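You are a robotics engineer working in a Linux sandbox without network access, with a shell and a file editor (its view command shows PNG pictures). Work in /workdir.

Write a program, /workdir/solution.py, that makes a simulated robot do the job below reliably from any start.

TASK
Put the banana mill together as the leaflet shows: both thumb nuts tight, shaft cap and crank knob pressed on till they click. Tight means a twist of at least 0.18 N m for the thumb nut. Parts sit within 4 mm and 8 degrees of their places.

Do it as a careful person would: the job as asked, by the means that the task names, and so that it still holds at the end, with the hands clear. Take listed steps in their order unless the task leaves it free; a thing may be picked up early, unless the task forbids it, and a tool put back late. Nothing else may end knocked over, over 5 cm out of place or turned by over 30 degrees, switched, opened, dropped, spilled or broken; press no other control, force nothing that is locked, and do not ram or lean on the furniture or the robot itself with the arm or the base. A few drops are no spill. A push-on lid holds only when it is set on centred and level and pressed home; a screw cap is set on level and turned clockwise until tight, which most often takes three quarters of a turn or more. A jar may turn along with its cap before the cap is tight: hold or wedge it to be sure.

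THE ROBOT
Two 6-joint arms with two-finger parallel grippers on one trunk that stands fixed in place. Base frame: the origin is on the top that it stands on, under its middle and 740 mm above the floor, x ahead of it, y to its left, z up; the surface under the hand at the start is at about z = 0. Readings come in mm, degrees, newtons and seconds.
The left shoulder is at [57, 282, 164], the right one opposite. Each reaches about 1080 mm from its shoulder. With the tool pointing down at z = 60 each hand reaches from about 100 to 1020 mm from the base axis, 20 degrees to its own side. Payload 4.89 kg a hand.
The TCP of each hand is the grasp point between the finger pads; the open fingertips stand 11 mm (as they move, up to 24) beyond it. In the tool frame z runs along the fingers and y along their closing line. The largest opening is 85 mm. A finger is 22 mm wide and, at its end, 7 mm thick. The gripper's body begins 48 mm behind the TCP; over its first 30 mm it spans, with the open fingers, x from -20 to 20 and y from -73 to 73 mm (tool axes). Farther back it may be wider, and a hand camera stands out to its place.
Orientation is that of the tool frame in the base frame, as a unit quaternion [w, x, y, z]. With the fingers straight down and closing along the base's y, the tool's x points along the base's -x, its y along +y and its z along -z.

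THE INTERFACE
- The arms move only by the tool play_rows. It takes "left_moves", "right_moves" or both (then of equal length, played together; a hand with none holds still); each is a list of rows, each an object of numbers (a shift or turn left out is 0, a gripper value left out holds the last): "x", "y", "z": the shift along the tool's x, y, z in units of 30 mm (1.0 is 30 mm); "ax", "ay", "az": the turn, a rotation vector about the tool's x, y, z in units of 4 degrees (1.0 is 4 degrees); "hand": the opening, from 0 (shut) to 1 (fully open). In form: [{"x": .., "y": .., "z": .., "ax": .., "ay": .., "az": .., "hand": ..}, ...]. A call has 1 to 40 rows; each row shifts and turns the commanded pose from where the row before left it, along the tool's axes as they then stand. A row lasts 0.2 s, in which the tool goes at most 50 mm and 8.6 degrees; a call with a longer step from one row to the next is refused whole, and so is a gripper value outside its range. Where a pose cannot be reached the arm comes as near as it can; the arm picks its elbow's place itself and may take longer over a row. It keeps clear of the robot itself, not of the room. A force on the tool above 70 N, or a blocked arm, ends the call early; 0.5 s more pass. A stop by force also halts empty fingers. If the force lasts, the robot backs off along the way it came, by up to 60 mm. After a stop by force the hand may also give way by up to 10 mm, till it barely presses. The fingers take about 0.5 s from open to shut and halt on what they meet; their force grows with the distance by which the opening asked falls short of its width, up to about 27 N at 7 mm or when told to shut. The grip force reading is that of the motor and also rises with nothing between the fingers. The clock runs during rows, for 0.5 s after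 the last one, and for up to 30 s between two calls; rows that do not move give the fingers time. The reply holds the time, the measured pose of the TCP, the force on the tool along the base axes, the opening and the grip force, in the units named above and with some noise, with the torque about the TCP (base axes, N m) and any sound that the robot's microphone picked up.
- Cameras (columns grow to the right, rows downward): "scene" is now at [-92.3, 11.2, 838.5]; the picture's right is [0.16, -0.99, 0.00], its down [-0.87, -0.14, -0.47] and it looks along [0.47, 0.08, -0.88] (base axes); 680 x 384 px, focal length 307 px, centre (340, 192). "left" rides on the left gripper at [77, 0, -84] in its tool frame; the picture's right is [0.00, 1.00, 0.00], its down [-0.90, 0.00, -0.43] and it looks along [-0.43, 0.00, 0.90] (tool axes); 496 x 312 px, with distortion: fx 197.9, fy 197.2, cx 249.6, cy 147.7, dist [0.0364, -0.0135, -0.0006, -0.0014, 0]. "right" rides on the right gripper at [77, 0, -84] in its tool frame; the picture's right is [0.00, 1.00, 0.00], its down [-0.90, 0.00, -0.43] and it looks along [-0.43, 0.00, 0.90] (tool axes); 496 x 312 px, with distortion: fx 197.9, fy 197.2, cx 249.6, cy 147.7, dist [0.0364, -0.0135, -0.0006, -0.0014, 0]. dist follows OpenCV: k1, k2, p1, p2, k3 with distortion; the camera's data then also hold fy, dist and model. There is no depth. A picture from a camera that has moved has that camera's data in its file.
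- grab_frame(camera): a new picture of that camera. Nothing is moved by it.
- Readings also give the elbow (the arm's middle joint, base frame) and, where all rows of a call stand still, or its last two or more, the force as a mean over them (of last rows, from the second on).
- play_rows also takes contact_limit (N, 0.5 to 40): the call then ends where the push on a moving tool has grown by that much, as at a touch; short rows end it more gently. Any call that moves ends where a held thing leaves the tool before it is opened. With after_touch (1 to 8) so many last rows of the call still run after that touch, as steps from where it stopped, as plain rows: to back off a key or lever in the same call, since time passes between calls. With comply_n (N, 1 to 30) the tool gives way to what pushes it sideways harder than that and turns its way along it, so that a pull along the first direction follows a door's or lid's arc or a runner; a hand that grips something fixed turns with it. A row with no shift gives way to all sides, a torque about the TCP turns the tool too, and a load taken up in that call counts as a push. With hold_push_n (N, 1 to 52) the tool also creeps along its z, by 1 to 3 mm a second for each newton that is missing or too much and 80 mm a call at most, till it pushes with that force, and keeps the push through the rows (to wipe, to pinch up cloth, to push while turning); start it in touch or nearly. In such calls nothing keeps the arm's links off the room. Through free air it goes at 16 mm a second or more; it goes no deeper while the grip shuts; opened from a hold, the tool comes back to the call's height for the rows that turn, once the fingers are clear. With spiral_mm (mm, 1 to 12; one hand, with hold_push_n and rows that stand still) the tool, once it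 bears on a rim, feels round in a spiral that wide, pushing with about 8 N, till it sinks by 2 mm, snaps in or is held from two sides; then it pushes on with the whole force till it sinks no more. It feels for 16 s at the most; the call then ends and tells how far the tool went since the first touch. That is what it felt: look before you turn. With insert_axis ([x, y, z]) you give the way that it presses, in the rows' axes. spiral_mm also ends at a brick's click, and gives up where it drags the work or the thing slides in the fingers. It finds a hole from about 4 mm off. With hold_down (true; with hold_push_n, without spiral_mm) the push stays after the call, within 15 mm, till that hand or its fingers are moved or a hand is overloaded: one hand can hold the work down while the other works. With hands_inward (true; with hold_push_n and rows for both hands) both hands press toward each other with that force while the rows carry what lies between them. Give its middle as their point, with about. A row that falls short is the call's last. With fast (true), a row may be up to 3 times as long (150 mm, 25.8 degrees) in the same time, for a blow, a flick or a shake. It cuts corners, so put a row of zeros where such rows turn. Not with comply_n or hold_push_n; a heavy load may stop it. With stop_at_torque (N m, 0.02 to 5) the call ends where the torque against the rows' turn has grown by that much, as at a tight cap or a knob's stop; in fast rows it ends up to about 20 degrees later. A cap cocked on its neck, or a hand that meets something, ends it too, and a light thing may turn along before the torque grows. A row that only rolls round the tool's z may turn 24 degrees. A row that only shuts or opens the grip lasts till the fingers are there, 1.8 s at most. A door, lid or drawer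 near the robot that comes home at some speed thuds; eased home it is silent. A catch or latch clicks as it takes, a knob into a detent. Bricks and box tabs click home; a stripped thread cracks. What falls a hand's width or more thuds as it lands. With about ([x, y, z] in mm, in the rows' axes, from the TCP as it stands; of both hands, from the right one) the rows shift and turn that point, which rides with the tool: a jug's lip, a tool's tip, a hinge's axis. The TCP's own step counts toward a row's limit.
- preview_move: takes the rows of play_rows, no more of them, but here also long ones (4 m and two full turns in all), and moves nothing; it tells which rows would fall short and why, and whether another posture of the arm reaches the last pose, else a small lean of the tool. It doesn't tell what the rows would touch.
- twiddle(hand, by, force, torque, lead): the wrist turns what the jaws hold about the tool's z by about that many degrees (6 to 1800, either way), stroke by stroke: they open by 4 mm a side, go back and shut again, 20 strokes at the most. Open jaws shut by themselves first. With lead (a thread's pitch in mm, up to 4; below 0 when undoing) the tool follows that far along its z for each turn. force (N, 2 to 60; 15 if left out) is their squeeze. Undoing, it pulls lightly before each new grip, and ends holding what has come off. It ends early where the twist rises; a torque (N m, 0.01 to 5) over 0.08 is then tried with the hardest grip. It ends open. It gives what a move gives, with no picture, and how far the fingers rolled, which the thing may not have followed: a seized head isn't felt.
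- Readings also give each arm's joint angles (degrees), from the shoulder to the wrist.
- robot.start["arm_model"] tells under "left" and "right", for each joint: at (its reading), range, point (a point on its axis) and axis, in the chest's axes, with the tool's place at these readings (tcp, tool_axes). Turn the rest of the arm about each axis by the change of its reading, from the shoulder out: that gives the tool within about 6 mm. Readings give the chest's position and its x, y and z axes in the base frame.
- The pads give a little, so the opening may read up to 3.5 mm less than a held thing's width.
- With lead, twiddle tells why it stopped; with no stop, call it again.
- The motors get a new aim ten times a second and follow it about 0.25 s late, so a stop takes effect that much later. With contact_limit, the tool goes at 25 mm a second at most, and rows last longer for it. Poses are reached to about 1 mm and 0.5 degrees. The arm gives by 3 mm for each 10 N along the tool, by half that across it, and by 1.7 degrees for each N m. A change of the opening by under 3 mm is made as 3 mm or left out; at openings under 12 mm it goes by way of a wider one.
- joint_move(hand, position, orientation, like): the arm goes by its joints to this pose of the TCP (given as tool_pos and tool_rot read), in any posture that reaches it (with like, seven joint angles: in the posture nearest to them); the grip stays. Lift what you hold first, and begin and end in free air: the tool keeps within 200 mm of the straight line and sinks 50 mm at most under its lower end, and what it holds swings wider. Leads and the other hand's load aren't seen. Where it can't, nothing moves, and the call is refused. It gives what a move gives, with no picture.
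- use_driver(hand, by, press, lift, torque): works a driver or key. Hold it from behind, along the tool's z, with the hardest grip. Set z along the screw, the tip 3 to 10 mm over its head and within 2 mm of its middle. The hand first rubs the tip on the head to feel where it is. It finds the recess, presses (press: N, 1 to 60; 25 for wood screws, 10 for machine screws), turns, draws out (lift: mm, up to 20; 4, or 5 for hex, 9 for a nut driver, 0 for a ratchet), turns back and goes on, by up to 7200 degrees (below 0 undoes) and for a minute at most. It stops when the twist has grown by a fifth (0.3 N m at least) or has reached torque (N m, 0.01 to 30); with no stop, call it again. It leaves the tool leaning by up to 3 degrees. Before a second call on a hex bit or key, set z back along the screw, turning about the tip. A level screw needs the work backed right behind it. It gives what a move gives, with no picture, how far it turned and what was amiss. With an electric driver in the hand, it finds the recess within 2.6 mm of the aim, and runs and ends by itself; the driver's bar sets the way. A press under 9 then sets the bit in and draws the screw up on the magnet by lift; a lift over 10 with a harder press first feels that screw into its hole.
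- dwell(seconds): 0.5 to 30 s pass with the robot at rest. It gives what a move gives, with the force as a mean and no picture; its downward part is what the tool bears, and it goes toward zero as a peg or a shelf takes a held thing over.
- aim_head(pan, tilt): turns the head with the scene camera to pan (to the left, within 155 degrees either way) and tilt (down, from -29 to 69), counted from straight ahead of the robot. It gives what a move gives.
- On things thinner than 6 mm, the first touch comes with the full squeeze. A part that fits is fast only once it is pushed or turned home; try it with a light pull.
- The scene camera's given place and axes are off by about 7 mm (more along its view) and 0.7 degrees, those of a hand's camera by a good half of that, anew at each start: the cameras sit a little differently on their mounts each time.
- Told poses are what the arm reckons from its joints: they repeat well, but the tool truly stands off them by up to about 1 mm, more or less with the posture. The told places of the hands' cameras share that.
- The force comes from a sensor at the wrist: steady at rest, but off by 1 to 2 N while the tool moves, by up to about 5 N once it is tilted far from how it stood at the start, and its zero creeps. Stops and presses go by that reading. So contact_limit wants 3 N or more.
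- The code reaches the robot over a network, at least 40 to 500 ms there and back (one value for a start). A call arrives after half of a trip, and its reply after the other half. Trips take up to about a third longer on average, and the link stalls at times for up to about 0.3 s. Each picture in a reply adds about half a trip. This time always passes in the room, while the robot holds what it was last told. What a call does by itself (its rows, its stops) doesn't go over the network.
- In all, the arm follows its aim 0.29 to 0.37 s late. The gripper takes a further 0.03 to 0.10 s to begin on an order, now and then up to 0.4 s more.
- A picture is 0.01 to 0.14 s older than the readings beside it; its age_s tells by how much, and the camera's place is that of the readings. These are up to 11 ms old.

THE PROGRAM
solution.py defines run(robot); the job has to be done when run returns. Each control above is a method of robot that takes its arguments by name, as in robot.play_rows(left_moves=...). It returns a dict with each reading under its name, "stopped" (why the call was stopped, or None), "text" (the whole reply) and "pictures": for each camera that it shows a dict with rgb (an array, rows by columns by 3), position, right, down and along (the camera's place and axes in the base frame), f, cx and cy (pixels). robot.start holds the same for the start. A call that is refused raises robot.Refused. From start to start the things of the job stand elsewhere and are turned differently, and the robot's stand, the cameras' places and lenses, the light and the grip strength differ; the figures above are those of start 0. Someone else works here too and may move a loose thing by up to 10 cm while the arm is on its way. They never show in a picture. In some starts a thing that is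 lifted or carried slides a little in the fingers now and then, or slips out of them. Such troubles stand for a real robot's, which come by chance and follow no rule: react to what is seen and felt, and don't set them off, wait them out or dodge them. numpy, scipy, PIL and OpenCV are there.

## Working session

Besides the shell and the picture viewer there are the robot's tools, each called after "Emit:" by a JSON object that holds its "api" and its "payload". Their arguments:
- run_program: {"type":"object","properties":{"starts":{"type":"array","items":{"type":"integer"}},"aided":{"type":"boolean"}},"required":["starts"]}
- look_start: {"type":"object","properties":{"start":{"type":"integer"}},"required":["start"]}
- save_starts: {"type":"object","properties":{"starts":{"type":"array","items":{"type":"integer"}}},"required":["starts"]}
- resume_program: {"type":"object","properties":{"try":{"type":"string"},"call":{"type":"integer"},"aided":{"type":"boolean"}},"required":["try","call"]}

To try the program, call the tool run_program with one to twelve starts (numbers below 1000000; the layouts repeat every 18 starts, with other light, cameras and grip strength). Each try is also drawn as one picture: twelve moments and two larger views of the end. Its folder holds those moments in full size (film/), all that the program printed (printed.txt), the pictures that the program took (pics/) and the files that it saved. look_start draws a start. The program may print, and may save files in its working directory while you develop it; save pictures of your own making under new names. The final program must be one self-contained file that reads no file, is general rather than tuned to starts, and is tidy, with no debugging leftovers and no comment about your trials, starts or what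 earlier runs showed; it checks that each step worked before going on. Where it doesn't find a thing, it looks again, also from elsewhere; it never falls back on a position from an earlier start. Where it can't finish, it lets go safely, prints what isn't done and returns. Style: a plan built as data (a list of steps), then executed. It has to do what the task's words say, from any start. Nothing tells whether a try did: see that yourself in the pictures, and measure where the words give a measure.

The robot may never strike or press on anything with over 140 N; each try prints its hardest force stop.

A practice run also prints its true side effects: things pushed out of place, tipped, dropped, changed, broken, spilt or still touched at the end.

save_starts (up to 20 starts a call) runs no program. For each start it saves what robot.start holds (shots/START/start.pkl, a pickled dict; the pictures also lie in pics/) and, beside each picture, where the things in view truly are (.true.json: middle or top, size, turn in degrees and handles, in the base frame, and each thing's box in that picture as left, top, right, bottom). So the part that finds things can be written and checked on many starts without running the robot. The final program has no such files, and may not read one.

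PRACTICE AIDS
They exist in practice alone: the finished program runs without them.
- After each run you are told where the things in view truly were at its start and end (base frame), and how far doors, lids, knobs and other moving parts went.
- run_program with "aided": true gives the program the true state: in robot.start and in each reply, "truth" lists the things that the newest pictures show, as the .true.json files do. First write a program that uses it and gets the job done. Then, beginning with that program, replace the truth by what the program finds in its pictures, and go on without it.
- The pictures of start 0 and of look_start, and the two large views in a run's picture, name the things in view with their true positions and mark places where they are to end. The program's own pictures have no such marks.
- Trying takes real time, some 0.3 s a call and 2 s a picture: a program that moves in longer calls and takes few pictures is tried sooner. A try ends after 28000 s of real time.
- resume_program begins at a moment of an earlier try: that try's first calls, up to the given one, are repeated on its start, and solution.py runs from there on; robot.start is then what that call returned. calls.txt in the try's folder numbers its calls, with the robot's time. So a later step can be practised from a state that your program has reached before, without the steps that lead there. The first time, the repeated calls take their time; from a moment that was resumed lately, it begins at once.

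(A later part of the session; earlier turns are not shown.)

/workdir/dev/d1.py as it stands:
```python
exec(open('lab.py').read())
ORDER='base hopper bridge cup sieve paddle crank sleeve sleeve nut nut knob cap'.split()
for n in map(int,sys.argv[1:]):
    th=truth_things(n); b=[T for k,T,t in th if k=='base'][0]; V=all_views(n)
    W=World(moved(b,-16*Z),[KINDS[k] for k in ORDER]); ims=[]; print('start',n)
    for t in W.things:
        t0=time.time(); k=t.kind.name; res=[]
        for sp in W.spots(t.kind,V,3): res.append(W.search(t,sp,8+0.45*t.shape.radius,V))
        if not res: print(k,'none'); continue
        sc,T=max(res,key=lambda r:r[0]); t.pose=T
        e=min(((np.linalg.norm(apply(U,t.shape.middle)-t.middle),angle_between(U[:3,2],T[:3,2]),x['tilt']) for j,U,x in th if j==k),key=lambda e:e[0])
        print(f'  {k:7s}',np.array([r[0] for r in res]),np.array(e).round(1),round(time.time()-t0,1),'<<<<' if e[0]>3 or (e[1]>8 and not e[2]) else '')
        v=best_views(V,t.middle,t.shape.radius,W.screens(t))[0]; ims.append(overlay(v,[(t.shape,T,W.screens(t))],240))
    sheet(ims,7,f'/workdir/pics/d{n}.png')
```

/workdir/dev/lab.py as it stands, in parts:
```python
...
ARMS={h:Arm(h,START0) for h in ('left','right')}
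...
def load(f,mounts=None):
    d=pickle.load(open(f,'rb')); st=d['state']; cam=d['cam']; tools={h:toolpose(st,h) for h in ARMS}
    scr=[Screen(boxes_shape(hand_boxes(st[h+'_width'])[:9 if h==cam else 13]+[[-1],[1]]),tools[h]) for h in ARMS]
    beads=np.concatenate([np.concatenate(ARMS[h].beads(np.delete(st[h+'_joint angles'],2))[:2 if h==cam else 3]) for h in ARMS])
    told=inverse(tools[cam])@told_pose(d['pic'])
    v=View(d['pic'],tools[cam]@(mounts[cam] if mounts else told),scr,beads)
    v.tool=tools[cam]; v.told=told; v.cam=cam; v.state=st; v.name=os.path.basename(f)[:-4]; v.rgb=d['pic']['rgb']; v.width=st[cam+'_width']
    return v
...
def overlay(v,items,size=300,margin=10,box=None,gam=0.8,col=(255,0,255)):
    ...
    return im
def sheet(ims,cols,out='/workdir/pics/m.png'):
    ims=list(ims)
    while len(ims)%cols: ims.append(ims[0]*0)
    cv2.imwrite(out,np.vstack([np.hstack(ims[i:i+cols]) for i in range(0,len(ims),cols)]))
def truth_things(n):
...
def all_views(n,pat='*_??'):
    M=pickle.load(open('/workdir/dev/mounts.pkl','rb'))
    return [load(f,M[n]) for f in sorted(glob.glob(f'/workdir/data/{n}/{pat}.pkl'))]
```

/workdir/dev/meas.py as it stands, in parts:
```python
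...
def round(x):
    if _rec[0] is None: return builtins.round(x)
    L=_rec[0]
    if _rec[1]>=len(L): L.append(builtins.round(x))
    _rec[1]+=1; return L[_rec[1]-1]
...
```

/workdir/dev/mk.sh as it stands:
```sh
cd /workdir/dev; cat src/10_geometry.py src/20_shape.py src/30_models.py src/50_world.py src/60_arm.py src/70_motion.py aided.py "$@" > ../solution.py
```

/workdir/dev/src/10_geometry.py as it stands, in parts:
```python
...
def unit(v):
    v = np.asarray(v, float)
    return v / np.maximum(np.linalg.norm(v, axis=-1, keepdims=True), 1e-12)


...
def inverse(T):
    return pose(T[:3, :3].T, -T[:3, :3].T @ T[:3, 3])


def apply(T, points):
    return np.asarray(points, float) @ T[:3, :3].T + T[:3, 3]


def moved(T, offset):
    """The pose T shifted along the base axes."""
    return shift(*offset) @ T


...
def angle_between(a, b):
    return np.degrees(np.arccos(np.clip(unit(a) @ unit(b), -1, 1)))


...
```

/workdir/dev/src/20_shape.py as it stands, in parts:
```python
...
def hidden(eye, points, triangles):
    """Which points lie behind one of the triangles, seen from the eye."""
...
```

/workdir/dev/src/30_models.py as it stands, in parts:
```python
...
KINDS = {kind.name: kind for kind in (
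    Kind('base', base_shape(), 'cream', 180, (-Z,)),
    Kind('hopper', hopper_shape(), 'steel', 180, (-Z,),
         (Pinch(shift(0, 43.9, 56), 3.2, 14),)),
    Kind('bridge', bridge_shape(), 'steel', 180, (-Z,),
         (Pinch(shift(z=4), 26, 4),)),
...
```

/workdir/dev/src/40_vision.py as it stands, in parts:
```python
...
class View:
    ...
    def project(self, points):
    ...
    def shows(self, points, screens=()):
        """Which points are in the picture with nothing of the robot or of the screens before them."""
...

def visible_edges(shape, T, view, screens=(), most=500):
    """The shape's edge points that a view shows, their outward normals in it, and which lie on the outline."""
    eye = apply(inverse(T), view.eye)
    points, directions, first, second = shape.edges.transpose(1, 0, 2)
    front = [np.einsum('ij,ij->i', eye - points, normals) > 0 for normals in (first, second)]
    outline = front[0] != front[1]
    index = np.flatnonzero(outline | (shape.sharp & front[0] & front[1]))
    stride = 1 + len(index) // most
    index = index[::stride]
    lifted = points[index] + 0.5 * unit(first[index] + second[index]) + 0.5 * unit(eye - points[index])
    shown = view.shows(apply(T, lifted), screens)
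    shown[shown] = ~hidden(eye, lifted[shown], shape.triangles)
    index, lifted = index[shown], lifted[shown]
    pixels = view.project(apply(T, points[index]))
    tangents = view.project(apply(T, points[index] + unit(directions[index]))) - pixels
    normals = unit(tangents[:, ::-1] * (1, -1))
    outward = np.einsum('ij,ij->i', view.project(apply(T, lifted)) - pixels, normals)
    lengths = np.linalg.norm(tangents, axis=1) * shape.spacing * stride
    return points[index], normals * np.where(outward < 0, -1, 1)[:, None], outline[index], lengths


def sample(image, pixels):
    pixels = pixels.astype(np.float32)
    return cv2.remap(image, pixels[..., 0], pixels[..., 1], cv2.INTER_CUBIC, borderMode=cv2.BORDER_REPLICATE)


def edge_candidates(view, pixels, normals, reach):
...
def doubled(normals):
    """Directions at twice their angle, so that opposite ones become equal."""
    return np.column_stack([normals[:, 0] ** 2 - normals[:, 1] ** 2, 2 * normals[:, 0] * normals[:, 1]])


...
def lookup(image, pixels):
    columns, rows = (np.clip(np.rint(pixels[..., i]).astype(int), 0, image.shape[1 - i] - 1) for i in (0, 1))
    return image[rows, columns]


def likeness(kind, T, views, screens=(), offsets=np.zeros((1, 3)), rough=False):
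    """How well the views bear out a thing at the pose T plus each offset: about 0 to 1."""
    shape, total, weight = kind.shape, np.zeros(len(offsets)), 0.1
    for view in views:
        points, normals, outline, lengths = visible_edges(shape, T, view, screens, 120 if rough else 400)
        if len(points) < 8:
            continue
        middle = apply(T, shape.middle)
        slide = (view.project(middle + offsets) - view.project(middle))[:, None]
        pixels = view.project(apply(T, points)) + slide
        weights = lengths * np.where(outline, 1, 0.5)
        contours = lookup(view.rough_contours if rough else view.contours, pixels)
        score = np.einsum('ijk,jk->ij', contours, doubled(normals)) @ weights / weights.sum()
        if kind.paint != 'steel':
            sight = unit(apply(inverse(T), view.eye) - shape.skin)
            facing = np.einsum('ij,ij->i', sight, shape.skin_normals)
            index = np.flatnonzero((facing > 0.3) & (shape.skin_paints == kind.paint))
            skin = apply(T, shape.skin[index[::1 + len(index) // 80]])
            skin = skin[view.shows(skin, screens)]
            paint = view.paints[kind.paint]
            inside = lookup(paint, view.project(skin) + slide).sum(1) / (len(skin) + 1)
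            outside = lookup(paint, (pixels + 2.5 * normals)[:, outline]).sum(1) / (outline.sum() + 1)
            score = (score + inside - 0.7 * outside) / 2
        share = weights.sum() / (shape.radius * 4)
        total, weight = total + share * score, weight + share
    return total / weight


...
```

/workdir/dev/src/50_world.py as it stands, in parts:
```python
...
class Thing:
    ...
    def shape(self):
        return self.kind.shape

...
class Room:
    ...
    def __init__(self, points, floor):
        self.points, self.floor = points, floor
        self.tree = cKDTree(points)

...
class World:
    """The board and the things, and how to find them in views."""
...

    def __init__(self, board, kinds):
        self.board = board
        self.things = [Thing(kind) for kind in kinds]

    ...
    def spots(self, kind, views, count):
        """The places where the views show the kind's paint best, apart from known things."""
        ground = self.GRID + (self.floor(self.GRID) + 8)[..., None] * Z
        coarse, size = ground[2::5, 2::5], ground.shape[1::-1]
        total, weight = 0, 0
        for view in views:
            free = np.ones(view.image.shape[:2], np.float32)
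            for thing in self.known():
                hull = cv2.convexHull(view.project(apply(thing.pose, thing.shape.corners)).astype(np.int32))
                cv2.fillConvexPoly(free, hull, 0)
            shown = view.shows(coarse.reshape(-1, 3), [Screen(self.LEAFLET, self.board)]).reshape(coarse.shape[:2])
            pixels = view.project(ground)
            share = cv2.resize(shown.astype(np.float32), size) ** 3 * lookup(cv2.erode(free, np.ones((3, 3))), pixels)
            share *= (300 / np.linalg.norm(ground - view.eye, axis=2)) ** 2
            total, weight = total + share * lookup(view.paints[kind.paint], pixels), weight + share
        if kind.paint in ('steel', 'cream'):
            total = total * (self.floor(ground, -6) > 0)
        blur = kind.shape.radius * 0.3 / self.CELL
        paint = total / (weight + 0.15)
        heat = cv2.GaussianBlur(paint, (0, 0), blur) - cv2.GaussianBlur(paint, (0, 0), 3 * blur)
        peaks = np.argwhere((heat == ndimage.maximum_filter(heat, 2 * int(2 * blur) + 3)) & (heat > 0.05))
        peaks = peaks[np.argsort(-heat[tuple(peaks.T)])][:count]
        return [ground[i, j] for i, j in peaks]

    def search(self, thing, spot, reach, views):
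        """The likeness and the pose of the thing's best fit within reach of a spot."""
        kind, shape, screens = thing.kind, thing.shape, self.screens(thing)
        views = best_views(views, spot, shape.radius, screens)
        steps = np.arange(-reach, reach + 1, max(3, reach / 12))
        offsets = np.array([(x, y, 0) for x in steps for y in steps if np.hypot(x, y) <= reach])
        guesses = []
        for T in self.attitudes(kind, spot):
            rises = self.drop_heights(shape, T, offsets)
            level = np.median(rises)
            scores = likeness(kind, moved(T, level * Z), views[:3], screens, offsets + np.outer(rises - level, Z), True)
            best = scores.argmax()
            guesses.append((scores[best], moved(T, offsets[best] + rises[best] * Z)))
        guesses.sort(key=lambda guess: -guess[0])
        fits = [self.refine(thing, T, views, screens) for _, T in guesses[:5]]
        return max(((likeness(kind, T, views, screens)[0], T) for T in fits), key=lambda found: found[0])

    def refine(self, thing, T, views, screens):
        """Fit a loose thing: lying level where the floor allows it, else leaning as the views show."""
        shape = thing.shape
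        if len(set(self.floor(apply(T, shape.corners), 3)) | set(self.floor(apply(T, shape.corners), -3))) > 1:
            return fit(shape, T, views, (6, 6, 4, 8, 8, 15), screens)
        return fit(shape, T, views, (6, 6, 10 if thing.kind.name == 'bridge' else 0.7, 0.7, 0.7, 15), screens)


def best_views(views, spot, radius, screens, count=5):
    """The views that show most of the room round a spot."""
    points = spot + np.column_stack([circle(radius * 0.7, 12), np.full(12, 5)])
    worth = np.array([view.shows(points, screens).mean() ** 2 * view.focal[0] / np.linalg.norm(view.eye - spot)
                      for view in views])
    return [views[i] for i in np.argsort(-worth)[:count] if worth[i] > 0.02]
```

```bash
cd /workdir/dev; python3 - <<'E'
s=open('src/40_vision.py').read()
s=s.replace("""        weights = lengths * np.where(outline, 1, 0.5)
        contours = lookup(view.rough_contours if rough else view.contours, pixels)
        score = np.einsum('ijk,jk->ij', contours, doubled(normals)) @ weights / weights.sum()
""","""        weights = lengths * np.where(outline, 1, 0.5)
        contours = lookup(view.rough_contours if rough else view.contours, pixels)
        support = np.einsum('ijk,jk->ij', contours, doubled(normals)) - np.where(outline, 0, 0.2)
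        score = support @ weights / (lengths[outline].sum() + 5)
""")
open('src/40_vision.py','w').write(s)
s=open('d1.py').read()
s=s.replace("np.linalg.norm(apply(U,t.shape.middle)-t.middle)","np.linalg.norm((U-T)@[*(t.shape.middle*([0,0,1] if k=='paddle' else 1)),1])")
s=s.replace("print(f'  {k:7s}',np.array([r[0] for r in res]),np.array(e).round(1),round(time.time()-t0,1),'<<<<' if e[0]>3 or (e[1]>8 and not e[2]) else '')","o=sorted([r[0] for r in res]+[0,0])[::-1]; print(f'{k[:3]} {sc:.2f}/{o[1]:.2f}'+(f' <<{np.array(e).round(0)}' if e[0]>3 or abs(angle_between(T[:3,2],Z)-e[2])>6 else ''),end=' | ')")
s=s.replace("print('start',n)","print('\\nstart',n,end=': ')")
s=s.replace("    sheet(","    pickle.dump([(t.kind.name,t.pose) for t in W.things],open(f'found{n}.pkl','wb'))\n    sheet(")
open('d1.py','w').write(s)
E
export OMP_NUM_THREADS=1 OPENBLAS_NUM_THREADS=1; (python3 d1.py 0 1 2 3 4 5 6 7 8 > o1.txt &  python3 d1.py 9 10 11 12 13 14 15 16 17 > o2.txt; wait); cat o1.txt o2.txt
```

```text
start 0: bas 0.68/0.17 | hop 0.87/0.12 | bri 0.96/0.33 | cup 0.68/0.14 <<[  1. 179.   0.] | sie 0.59/0.15 | pad 0.62/0.00 | cra 0.65/0.40 | sle 0.74/0.72 | sle 0.72/0.39 | nut 0.79/0.76 | nut 0.76/0.24 | kno 0.77/0.20 | cap 0.80/0.00 | 
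start 1: bas 0.65/0.06 | hop 0.76/0.08 | bri 0.83/0.13 | cup 0.72/0.14 <<[  1. 180.   0.] | sie 0.69/0.14 | pad 0.62/0.16 | cra 0.40/0.34 <<[288.  96.   0.] | sle 0.70/0.36 | sle 0.36/0.36 <<[124.  90.   0.] | nut 0.72/0.53 | nut 0.53/0.33 | kno 0.63/0.00 | cap 0.91/0.00 | 
start 2: bas 0.68/0.00 | hop 0.80/0.07 | bri 0.88/0.16 | cup 0.76/0.30 <<[  1. 179.   0.] | sie 0.83/0.16 | pad 0.62/0.13 | cra 0.41/0.34 <<[580.  98.  90.] | sle 0.71/0.44 | sle 0.47/0.44 <<[488.  95.   0.] | nut 0.83/0.73 | nut 0.73/0.00 | kno 0.71/0.33 | cap 0.80/0.00 | 
start 3: bas 0.66/0.12 | hop 0.72/0.08 | bri 0.78/0.59 | cup 0.79/0.21 <<[  1. 156.  23.] | sie 0.67/0.20 | pad 0.66/0.14 | cra 0.64/0.28 | sle 0.79/0.79 | sle 0.79/0.31 | nut 0.77/0.72 | nut 0.72/0.25 | kno 0.65/0.30 | cap 0.86/0.00 | 
start 4: bas 0.66/0.06 | hop 0.75/0.04 | bri 0.71/0.69 | cup 0.83/0.27 <<[  1. 150.  28.] | sie 0.76/0.14 | pad 0.63/0.17 | cra 0.56/0.41 | sle 0.78/0.74 | sle 0.74/0.36 | nut 0.60/0.59 | nut 0.59/0.20 | kno 0.70/0.35 | cap 0.83/0.00 | 
start 5: bas 0.63/0.08 | hop 0.57/0.16 | bri 0.78/0.68 | cup 0.73/0.19 <<[  0. 179.   0.] | sie 0.64/0.14 <<[3. 2. 0.] | pad 0.58/0.13 | cra 0.40/0.35 <<[208.  90.   0.] | sle 0.76/0.47 | sle 0.47/0.32 <<[278.  90.   0.] | nut 0.79/0.53 | nut 0.53/0.42 | kno 0.63/0.00 | cap 0.80/0.00 | 
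start 6: bas 0.69/0.05 | hop 0.86/0.07 | bri 0.87/0.84 | cup 0.79/0.15 <<[  1. 177.   0.] | sie 0.67/0.12 | pad 0.61/0.15 | cra 0.61/0.37 | sle 0.80/0.76 | sle 0.76/0.33 | nut 0.84/0.69 | nut 0.69/0.25 | kno 0.70/0.17 | cap 0.88/0.00 | 
start 7: bas 0.64/0.00 | hop 0.72/0.05 | bri 0.76/0.65 | cup 0.75/0.32 <<[  1. 179.   0.] | sie 0.63/0.15 | pad 0.59/0.14 | cra 0.33/0.27 <<[128.  90.   0.] | sle 0.46/0.26 <<[183.  90.   0.] | sle 0.72/0.26 | nut 0.66/0.58 | nut 0.58/0.28 | kno 0.60/0.28 | cap 0.80/0.07 | 
start 8: bas 0.64/0.00 | hop 0.63/0.08 | bri 0.70/0.44 <<[ 2. 13.  0.] | cup 0.72/0.15 <<[  1. 158.  20.] | sie 0.60/0.14 | pad 0.59/0.00 | cra 0.36/0.24 <<[191.  89.   0.] | sle 0.58/0.32 | sle 0.39/0.32 <<[299.  90.   0.] | nut 0.67/0.53 | nut 0.53/0.37 | kno 0.83/0.06 | cap 0.84/0.11 | 
start 9: bas 0.67/0.14 | hop 0.77/0.02 | bri 0.78/0.37 | cup 0.71/0.15 <<[  0. 180.   0.] | sie 0.65/0.13 | pad 0.61/0.16 | cra 0.69/0.37 | sle 0.75/0.75 | sle 0.75/0.38 | nut 0.80/0.68 | nut 0.68/0.19 | kno 0.67/0.00 | cap 0.89/0.00 | 
start 10: bas 0.67/0.07 | hop 0.68/0.05 | bri 0.77/0.72 | cup 0.83/0.27 <<[  1. 178.   0.] | sie 0.68/0.17 | pad 0.56/0.13 | cra 0.42/0.36 <<[256.  90.   0.] | sle 0.76/0.35 | sle 0.35/0.35 <<[369.  90.   0.] | nut 0.63/0.56 | nut 0.56/0.28 | kno 0.59/0.19 | cap 0.84/0.00 | 
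start 11: bas 0.67/0.20 | hop 0.81/0.03 | bri 0.76/0.47 | cup 0.77/0.09 <<[  1. 179.   0.] | sie 0.58/0.13 | pad 0.63/0.15 | cra 0.36/0.32 <<[212.  90.   0.] | sle 0.64/0.44 | sle 0.44/0.41 <<[505.  90.   0.] | nut 0.81/0.74 | nut 0.74/0.26 | kno 0.75/0.11 | cap 0.80/0.00 | 
start 12: bas 0.64/0.08 | hop 0.74/0.08 | bri 0.79/0.55 | cup 0.84/0.20 <<[  1. 178.   0.] | sie 0.74/0.15 | pad 0.61/0.12 | cra 0.56/0.38 | sle 0.76/0.74 | sle 0.74/0.25 | nut 0.66/0.62 | nut 0.62/0.36 | kno 0.60/0.12 | cap 0.83/0.13 | 
start 13: bas 0.66/0.00 | hop 0.90/0.05 | bri 0.94/0.34 | cup 0.73/0.30 <<[  1. 178.   0.] | sie 0.84/0.11 | pad 0.60/0.16 | cra 0.66/0.40 | sle 0.73/0.72 | sle 0.72/0.36 | nut 0.65/0.62 <<[  3.   0. 180.] | nut 0.62/0.24 | kno 0.69/0.15 | cap 0.75/0.00 | 
start 14: bas 0.66/0.00 | hop 0.77/0.09 | bri 0.83/0.40 | cup 0.78/0.21 <<[  2. 179.   0.] | sie 0.77/0.14 | pad 0.67/0.14 | cra 0.49/0.35 | sle 0.76/0.39 | sle 0.39/0.33 <<[141.  90.  90.] | nut 0.72/0.68 | nut 0.68/0.36 | kno 0.66/0.17 | cap 0.83/0.12 | 
start 15: bas 0.67/0.00 | hop 0.81/0.07 | bri 0.81/0.40 | cup 0.70/0.22 <<[  1. 178.   0.] | sie 0.62/0.17 | pad 0.64/0.11 | cra 0.31/0.29 <<[298.  84.   0.] | sle 0.74/0.44 | sle 0.44/0.33 <<[267.  94.   0.] | nut 0.69/0.66 | nut 0.66/0.35 | kno 0.75/0.20 | cap 0.80/0.00 | 
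start 16: bas 0.67/0.00 | hop 0.71/0.08 | bri 0.88/0.83 | cup 0.83/0.19 <<[  2. 178.   0.] | sie 0.69/0.12 | pad 0.64/0.19 | cra 0.43/0.42 <<[103.  90.   0.] | sle 0.76/0.33 | sle 0.43/0.33 <<[265.   0.   0.] | nut 0.80/0.71 | nut 0.71/0.23 | kno 0.72/0.18 | cap 0.84/0.11 | 
start 17: bas 0.65/0.00 | hop 0.58/0.04 | bri 0.73/0.21 | cup 0.79/0.30 <<[  1. 178.   0.] | sie 0.62/0.20 | pad 0.60/0.09 | cra 0.60/0.34 | sle 0.80/0.79 | sle 0.79/0.46 | nut 0.75/0.71 | nut 0.71/0.30 | kno 0.67/0.11 | cap 0.86/0.00 | 
```

```bash
cd /workdir/dev; cat > d2.py <<'E'
exec(open('lab.py').read())
ims=[]; cups=[]
for n in (1,2,7,14):
    th=truth_things(n); b=[T for k,T,t in th if k=='base'][0]; V=all_views(n)
    F=pickle.load(open(f'found{n}.pkl','rb')); W=World(moved(b,-16*Z),[KINDS[k] for k,T in F])
    for t,(k,T) in list(zip(W.things,F))[:6]: t.pose=T
    keep=[]; g=cv2.GaussianBlur
    def G(a,*r): keep.append(a); return g(a,*r)
    cv2.GaussianBlur=G; sp=W.spots(KINDS['crank'],V,8); cv2.GaussianBlur=g
    im=cv2.cvtColor((keep[0]*255).clip(0,255).astype(np.uint8),cv2.COLOR_GRAY2BGR)
    for i,s in enumerate(sp): cv2.putText(im,str(i),(int((s[1]+640)/2.5)+8,int((s[0]-40)/2.5)),0,0.5,(0,255,255))
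    ims.append(cv2.resize(im,(900,424)))
    t=W.things[3]; U=[T for k,T,x in th if k=='cup'][0]
    for v in best_views(V,t.middle,30,[])[:2]: cups.append(overlay(v,[(t.shape,U)],225))
cv2.imwrite('/workdir/pics/m.png',np.vstack([np.hstack(ims[:2]),np.hstack(ims[2:]),np.hstack(cups)]))
E
python3 d2.py
```

```text
(no output)
```

View /workdir/pics/m.png

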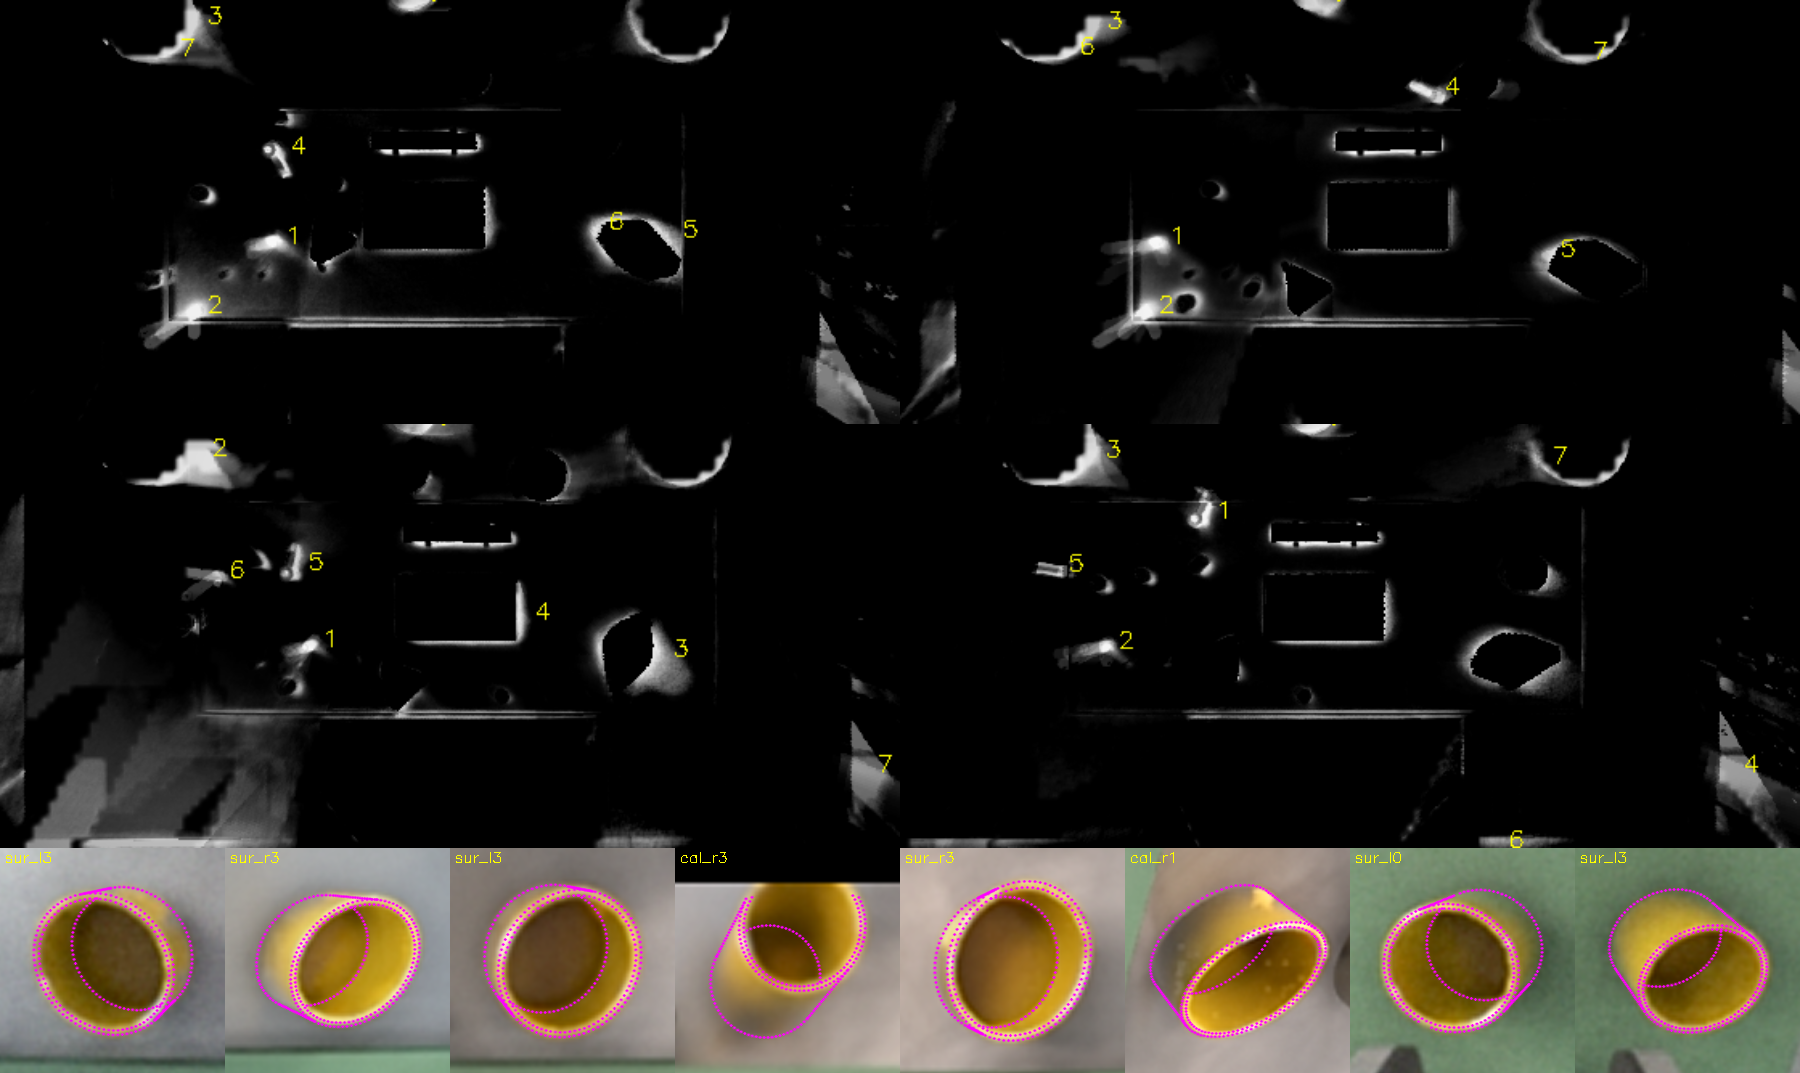

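```bash
cd /workdir/dev; python3 - <<'E'
s=open('src/40_vision.py').read()
a=s.index('def visible_edges'); b=s.index('def sample(')
s=s[:a]+'''def visible_edges(shape, T, view, screens=(), most=500):
    """The shape's edge points that a view shows.

    With each come its outward normal in the picture, whether it is on the outline and its length in pixels.
    """
    eye = apply(inverse(T), view.eye)
    points, directions, first, second = shape.edges.transpose(1, 0, 2)
    front = [np.einsum('ij,ij->i', eye - points, normals) > 0 for normals in (first, second)]
    index = np.flatnonzero((front[0] != front[1]) | (shape.sharp & front[0] & front[1]))
    stride = 1 + len(index) // most
    index = index[::stride]
    lifted = points[index] + 0.5 * unit(first[index] + second[index]) + 0.5 * unit(eye - points[index])
    shown = view.shows(apply(T, lifted), screens)
    shown[shown] = ~hidden(eye, lifted[shown], shape.triangles)
    index = index[shown]
    points, directions, outline = points[index], unit(directions[index]), (front[0] != front[1])[index]
    outward = unit(np.cross(directions, points - eye))
    outward *= np.where(np.einsum('ij,ij->i', outward, first[index] + second[index]) < 0, -1, 1)[:, None]
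    outline[outline] = ~hidden(eye, eye + 3 * (points + outward - eye)[outline], shape.triangles)
    pixels, ahead, beside = (view.project(apply(T, points + step)) for step in (0, directions, outward))
    normals = unit((ahead - pixels)[:, ::-1] * (1, -1))
    normals *= np.where(np.einsum('ij,ij->i', normals, beside - pixels) < 0, -1, 1)[:, None]
    return points, normals, outline, np.linalg.norm(ahead - pixels, axis=1) * shape.spacing * stride


'''+s[b:]
open('src/40_vision.py','w').write(s)
s=open('src/50_world.py').read()
s=s.replace("""    def __init__(self, board, kinds):
        self.board = board
""","""    def __init__(self, board, kinds, feet):
        self.board = board
        self.open_ground = np.linalg.norm(self.GRID[:, :, None, :2] - feet, axis=3).min(2) > 115
""")
s=s.replace("cv2.erode(free, np.ones((3, 3)))","cv2.erode(free, np.ones((7, 7)))")
s=s.replace("paint = total / (weight + 0.15)","paint = self.open_ground * total / (weight + 0.15)")
s=s.replace("""        fits = [self.refine(thing, T, views, screens) for _, T in guesses[:5]]
""","""        fits = [self.refine(thing, T, views, screens) for score, T in guesses[:5] if score > 0.8 * guesses[0][0]]
""").replace("key=lambda found: found[0])","key=lambda found: found[0], default=(0, None))")
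open('src/50_world.py','w').write(s)
s=open('d1.py').read()
s=s.replace("[KINDS[k] for k in ORDER])","[KINDS[k] for k in ORDER],np.array([(0,0),(60,420),(60,-420)]))").replace("for sp in W.spots(t.kind,V,3): res.append(W.search(t,sp,8+0.45*t.shape.radius,V))","for sp in W.spots(t.kind,V,8):\n            res.append(W.search(t,sp,8+0.45*t.shape.radius,V))\n            if res[-1][0]>0.55: break")
open('d1.py','w').write(s)
E
export OMP_NUM_THREADS=1 OPENBLAS_NUM_THREADS=1; time (python3 d1.py 0 1 2 3 4 5 6 7 8 > o1.txt &  python3 d1.py 9 10 11 12 13 14 15 16 17 > o2.txt; wait); cat o1.txt o2.txt | sed 's#/0.00##g; s/0\././g'
```

```text
start 0: bas .93 | hop 1.02 | bri .96 | cup .74 | sie .66/.16 | pad .71 | cra .75 | sle .77 | sle .76 | nut .81 | nut .77 | kno .79 | cap .80 | 
start 1: bas .90 | hop .87 | bri .83 | cup .79 | sie .79 | pad .71 | cra .61/.43 | sle .73 | sle .71 | nut .59 | nut .75 | kno .63 | cap .91 | 
start 2: bas .93 | hop .92 | bri .88 | cup .85 | sie .93 | pad .71 | cra .69/.44 | sle .76 | sle .74 | nut .77 | nut .87 | kno .71 | cap .81 <<[  2. 18.   .] | 
start 3: bas .91 | hop .83 | bri .78 | cup .88 | sie .78/.17 | pad .76 | cra .71 | sle .82 | sle .85 | nut .81 | nut .76 | kno .67 | cap .86 | 
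start 4: bas .90 | hop .85 | bri .69 | cup .93 | sie .85 | pad .73 | cra .63 | sle .78 | sle .81 | nut .62 | nut .63 | kno .71 | cap .83 | 
start 5: bas .87 | hop .62 | bri .68 | cup .78 | sie .72 | pad .67 | cra .54/.41 | sle .82 | sle .81 | nut .81 | nut .55 <<[  3. 167.   .] | kno .64 | cap .80 | 
start 6: bas .94 | hop .99 | bri .84 | cup .87 | sie .75 | pad .72 | cra .69 | sle .83 | sle .81 | nut .71 | nut .87 | kno .71 | cap .88 | 
start 7: bas .89 | hop .80 | bri .65 | cup .83 | sie .73 <<[3. 3. .] | pad .69 | cra .53/.46 | sle .77 | sle .73/.22 | nut .72 | nut .73 | kno .61 | cap .80 | 
start 8: bas .86 | hop .69 | bri .70 <<[ 2. 13.  .] | cup .81 | sie .69 | pad .69 | cra .50/.40 | sle .76 | sle .62 | nut .67 | nut .55/.28 | kno .83 | cap .84 | 
start 9: bas .94 | hop .90 | bri .78 | cup .79 | sie .73 | pad .72 | cra .78 | sle .80 | sle .80 | nut .70 | nut .81 | kno .68 | cap .89 | 
start 10: bas .91 | hop .75 | bri .72 | cup .96 | sie .78 | pad .62 | cra .61/.45 | sle .81 | sle .81 | nut .65 | nut .59 | kno .59 | cap .84 | 
start 11: bas .91 | hop .93 | bri .76 | cup .86 | sie .67/.16 | pad .76 | cra .64/.39 | sle .74 | sle .65 | nut .84 | nut .77 | kno .77 | cap .81 <<[  2. 18.   .] | 
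start 12: bas .90 | hop .82 | bri .79 | cup .96 | sie .85 | pad .69 | cra .62 | sle .81 | sle .79 | nut .68 <<[  4. 179.   .] | nut .65 | kno .60 | cap .83 | 
start 13: bas .90 | hop 1.05 | bri .94 | cup .84 | sie .94 | pad .71 | cra .75 | sle .76 | sle .76 | nut .72 | nut .66 | kno .69 | cap .75 | 
start 14: bas .91 | hop .88 | bri .83 | cup .88 | sie .87 | pad .77 | cra .54/.42 | sle .80 | sle .65/.13 | nut .70 | nut .74 | kno .67 | cap .83 | 
start 15: bas .91 | hop .93 | bri .81 | cup .77 | sie .69 | pad .74 | cra .70/.33 | sle .81 | sle .76 | nut .68 | nut .70 | kno .75 | cap .80 | 
start 16: bas .92 | hop .79 | bri .83 <<[ 3. 12.  .] | cup .95 | sie .77 | pad .74 | cra .56/.47 | sle .82 | sle .81 | nut .83 | nut .73 | kno .72 | cap .84 | 
start 17: bas .89 | hop .63 | bri .73 | cup .88 | sie .70 | pad .69 | cra .69 | sle .83 | sle .83 | nut .73 | nut .77 | kno .67 | cap .86 | 
real	4m58.880s
user	9m6.222s
sys	0m0.970s
```

```bash
cd /workdir/dev; cat e7.py; head -c 900 /workdir/runs/009_start0/calls.txt; grep -i -E 'TXT|twiddle|roll' /workdir/runs/009_start0/printed.txt | cut -c1-420 | tail -8;  grep -i -E 'TXT|^[0-9]|touch' /workdir/runs/012_start0/printed.txt | cut -c1-300 | head -12; python3 -c "
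exec(open('lab.py').read()); print(ARMS['left'].limits, ARMS['left'].foot)"
```

```text
def run(robot):
    c,th,L,R=resume(robot,['cup','hopper','sieve','paddle','sleeve','sleeve2','bridge'])
    th['base'].pose=shift(375,119.5,16)@turn(Z,-90)
    for n in ('nut','nut2'):
        t=th[n]; h,G,S=plan(c,t,[R],tilts=(0,)); pick(c,h,t,G); U=put(c,h,t,S,spiral=False,limit=4)
        if h.pose[2,3]-U[2,3]>12:
            h.play([h.aim]*3,hold_push_n=6,spiral_mm=3); txt(c); print('   above seat',(h.pose[:3,3]-U[:3,3]))
        c.snap(h,n+'_set'); truth_pose(c,t,S)
        for k in range(4):
            r=c.call('twiddle',hand='right',by=1800,force=20,torque=0.28,lead=1.25); txt(c); info(c,h,'tw'); h.aim=h.pose
            print({k:v for k,v in r.items() if not k.startswith(('left','right','chest','head','truth','text','pictures'))})
            c.snap(h,n+'_tw%d'%k); truth_pose(c,t,S)
            if 'tight' in r['text'] or 'twist' in r['text'] or r['stopped']: break
        drop(c,h,t,S)
1 3.5 s play_rows
2 6.9 s play_rows
3 7.0 s grab_frame
4 8.7 s play_rows
5 10.0 s play_rows
6 11.5 s play_rows
7 12.7 s dwell
8 12.7 s grab_frame
9 16.5 s play_rows
10 17.8 s play_rows
11 18.9 s play_rows
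12 19.9 s play_rows
13 21.0 s play_rows
14 22.1 s play_rows
15 22.2 s grab_frame
16 24.1 s play_rows
17 25.3 s play_rows
18 27.0 s play_rows
19 30.2 s play_rows
20 30.3 s grab_frame
21 31.8 s play_rows
22 32.9 s play_rows
23 34.2 s play_rows
24 36.1 s play_rows
25 36.1 s grab_frame
26 42.3 s play_rows
27 43.6 s play_rows
28 43.6 s grab_frame
29 44.8 s play_rows
30 45.9 s play_rows
31 46.9 s play_rows
32 47.0 s grab_frame
33 48.6 s play_rows
34 50.1 s play_rows
35 51.8 s play_rows
36 51.8 s grab_frame
37 56.5 s play_rows
38 56.5 s grab_frame
39 58.1 s play_rows
40 59.2 s play_rows
41 60.2 s play_rows
42 61.5 s play_rows
43 63.2 s play_rows
44 63.3 s grab_frame
45 64.8 s play_rows
46 65.9   TXT ['stops so far: 1, the hardest at 86 N', 'fingers rolled: 1050.0', 'strokes: 7']
{'stopped': None, 'time_s': 267.3, 'stops so far': '1, the hardest at 86 N', 'fingers rolled': 1050.0, 'strokes': 7}
   TXT ['stops so far: 1, the hardest at 86 N', 'fingers rolled: 900.0', 'strokes: 6']
{'stopped': None, 'time_s': 329.1, 'stops so far': '1, the hardest at 86 N', 'fingers rolled': 900.0, 'strokes': 6}
   TXT ['stops so far: 1, the hardest at 86 N', 'fingers rolled: 361.0', 'strokes: 5', 'stopped: the twist at the wrist rose to the torque asked for']
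{'stopped': 'the twist at the wrist rose to the torque asked for', 'time_s': 373.2, 'stops so far': '1, the hardest at 86 N', 'fingers rolled': 361.0, 'strokes': 5}
   TXT ['stops so far: 1, the hardest at 86 N', 'fingers rolled: 150.0', 'strokes: 2', 'stopped: the grip shut on nothing']
{'stopped': 'the grip shut on nothing', 'time_s': 411.6, 'stops so far': '1, the hardest at 86 N', 'fingers rolled': 150.0, 'strokes': 2}
touch 3.183219244700595
   TXT ["stopped in row 10 (right hand): the force on the tool changed by as much as was asked; the commanded pose now lies on the row's line, as far along as the tool got"]
8 2.9832192447005923 [-0.2, -0.5, 7.9]
   TXT []
15 2.883219244700598 [0.0, 0.0, 15.3]
   TXT []
25 1.883219244700598 [-1.8, -3.5, 23.1]
   TXT ['heard: snap']
35 1.7832192447005895 [-2.9, -5.4, 36.2]
   TXT []
50 1.6832192447005951 [-4.1, -8.6, 49.0]
   TXT []
[[-166.  166.]
 [ -91.  108.]
 [   6.  160.]
 [ -62.  269.]
 [  22.  158.]
 [-171.  171.]] [ 59.9 419.8 164.1]
```

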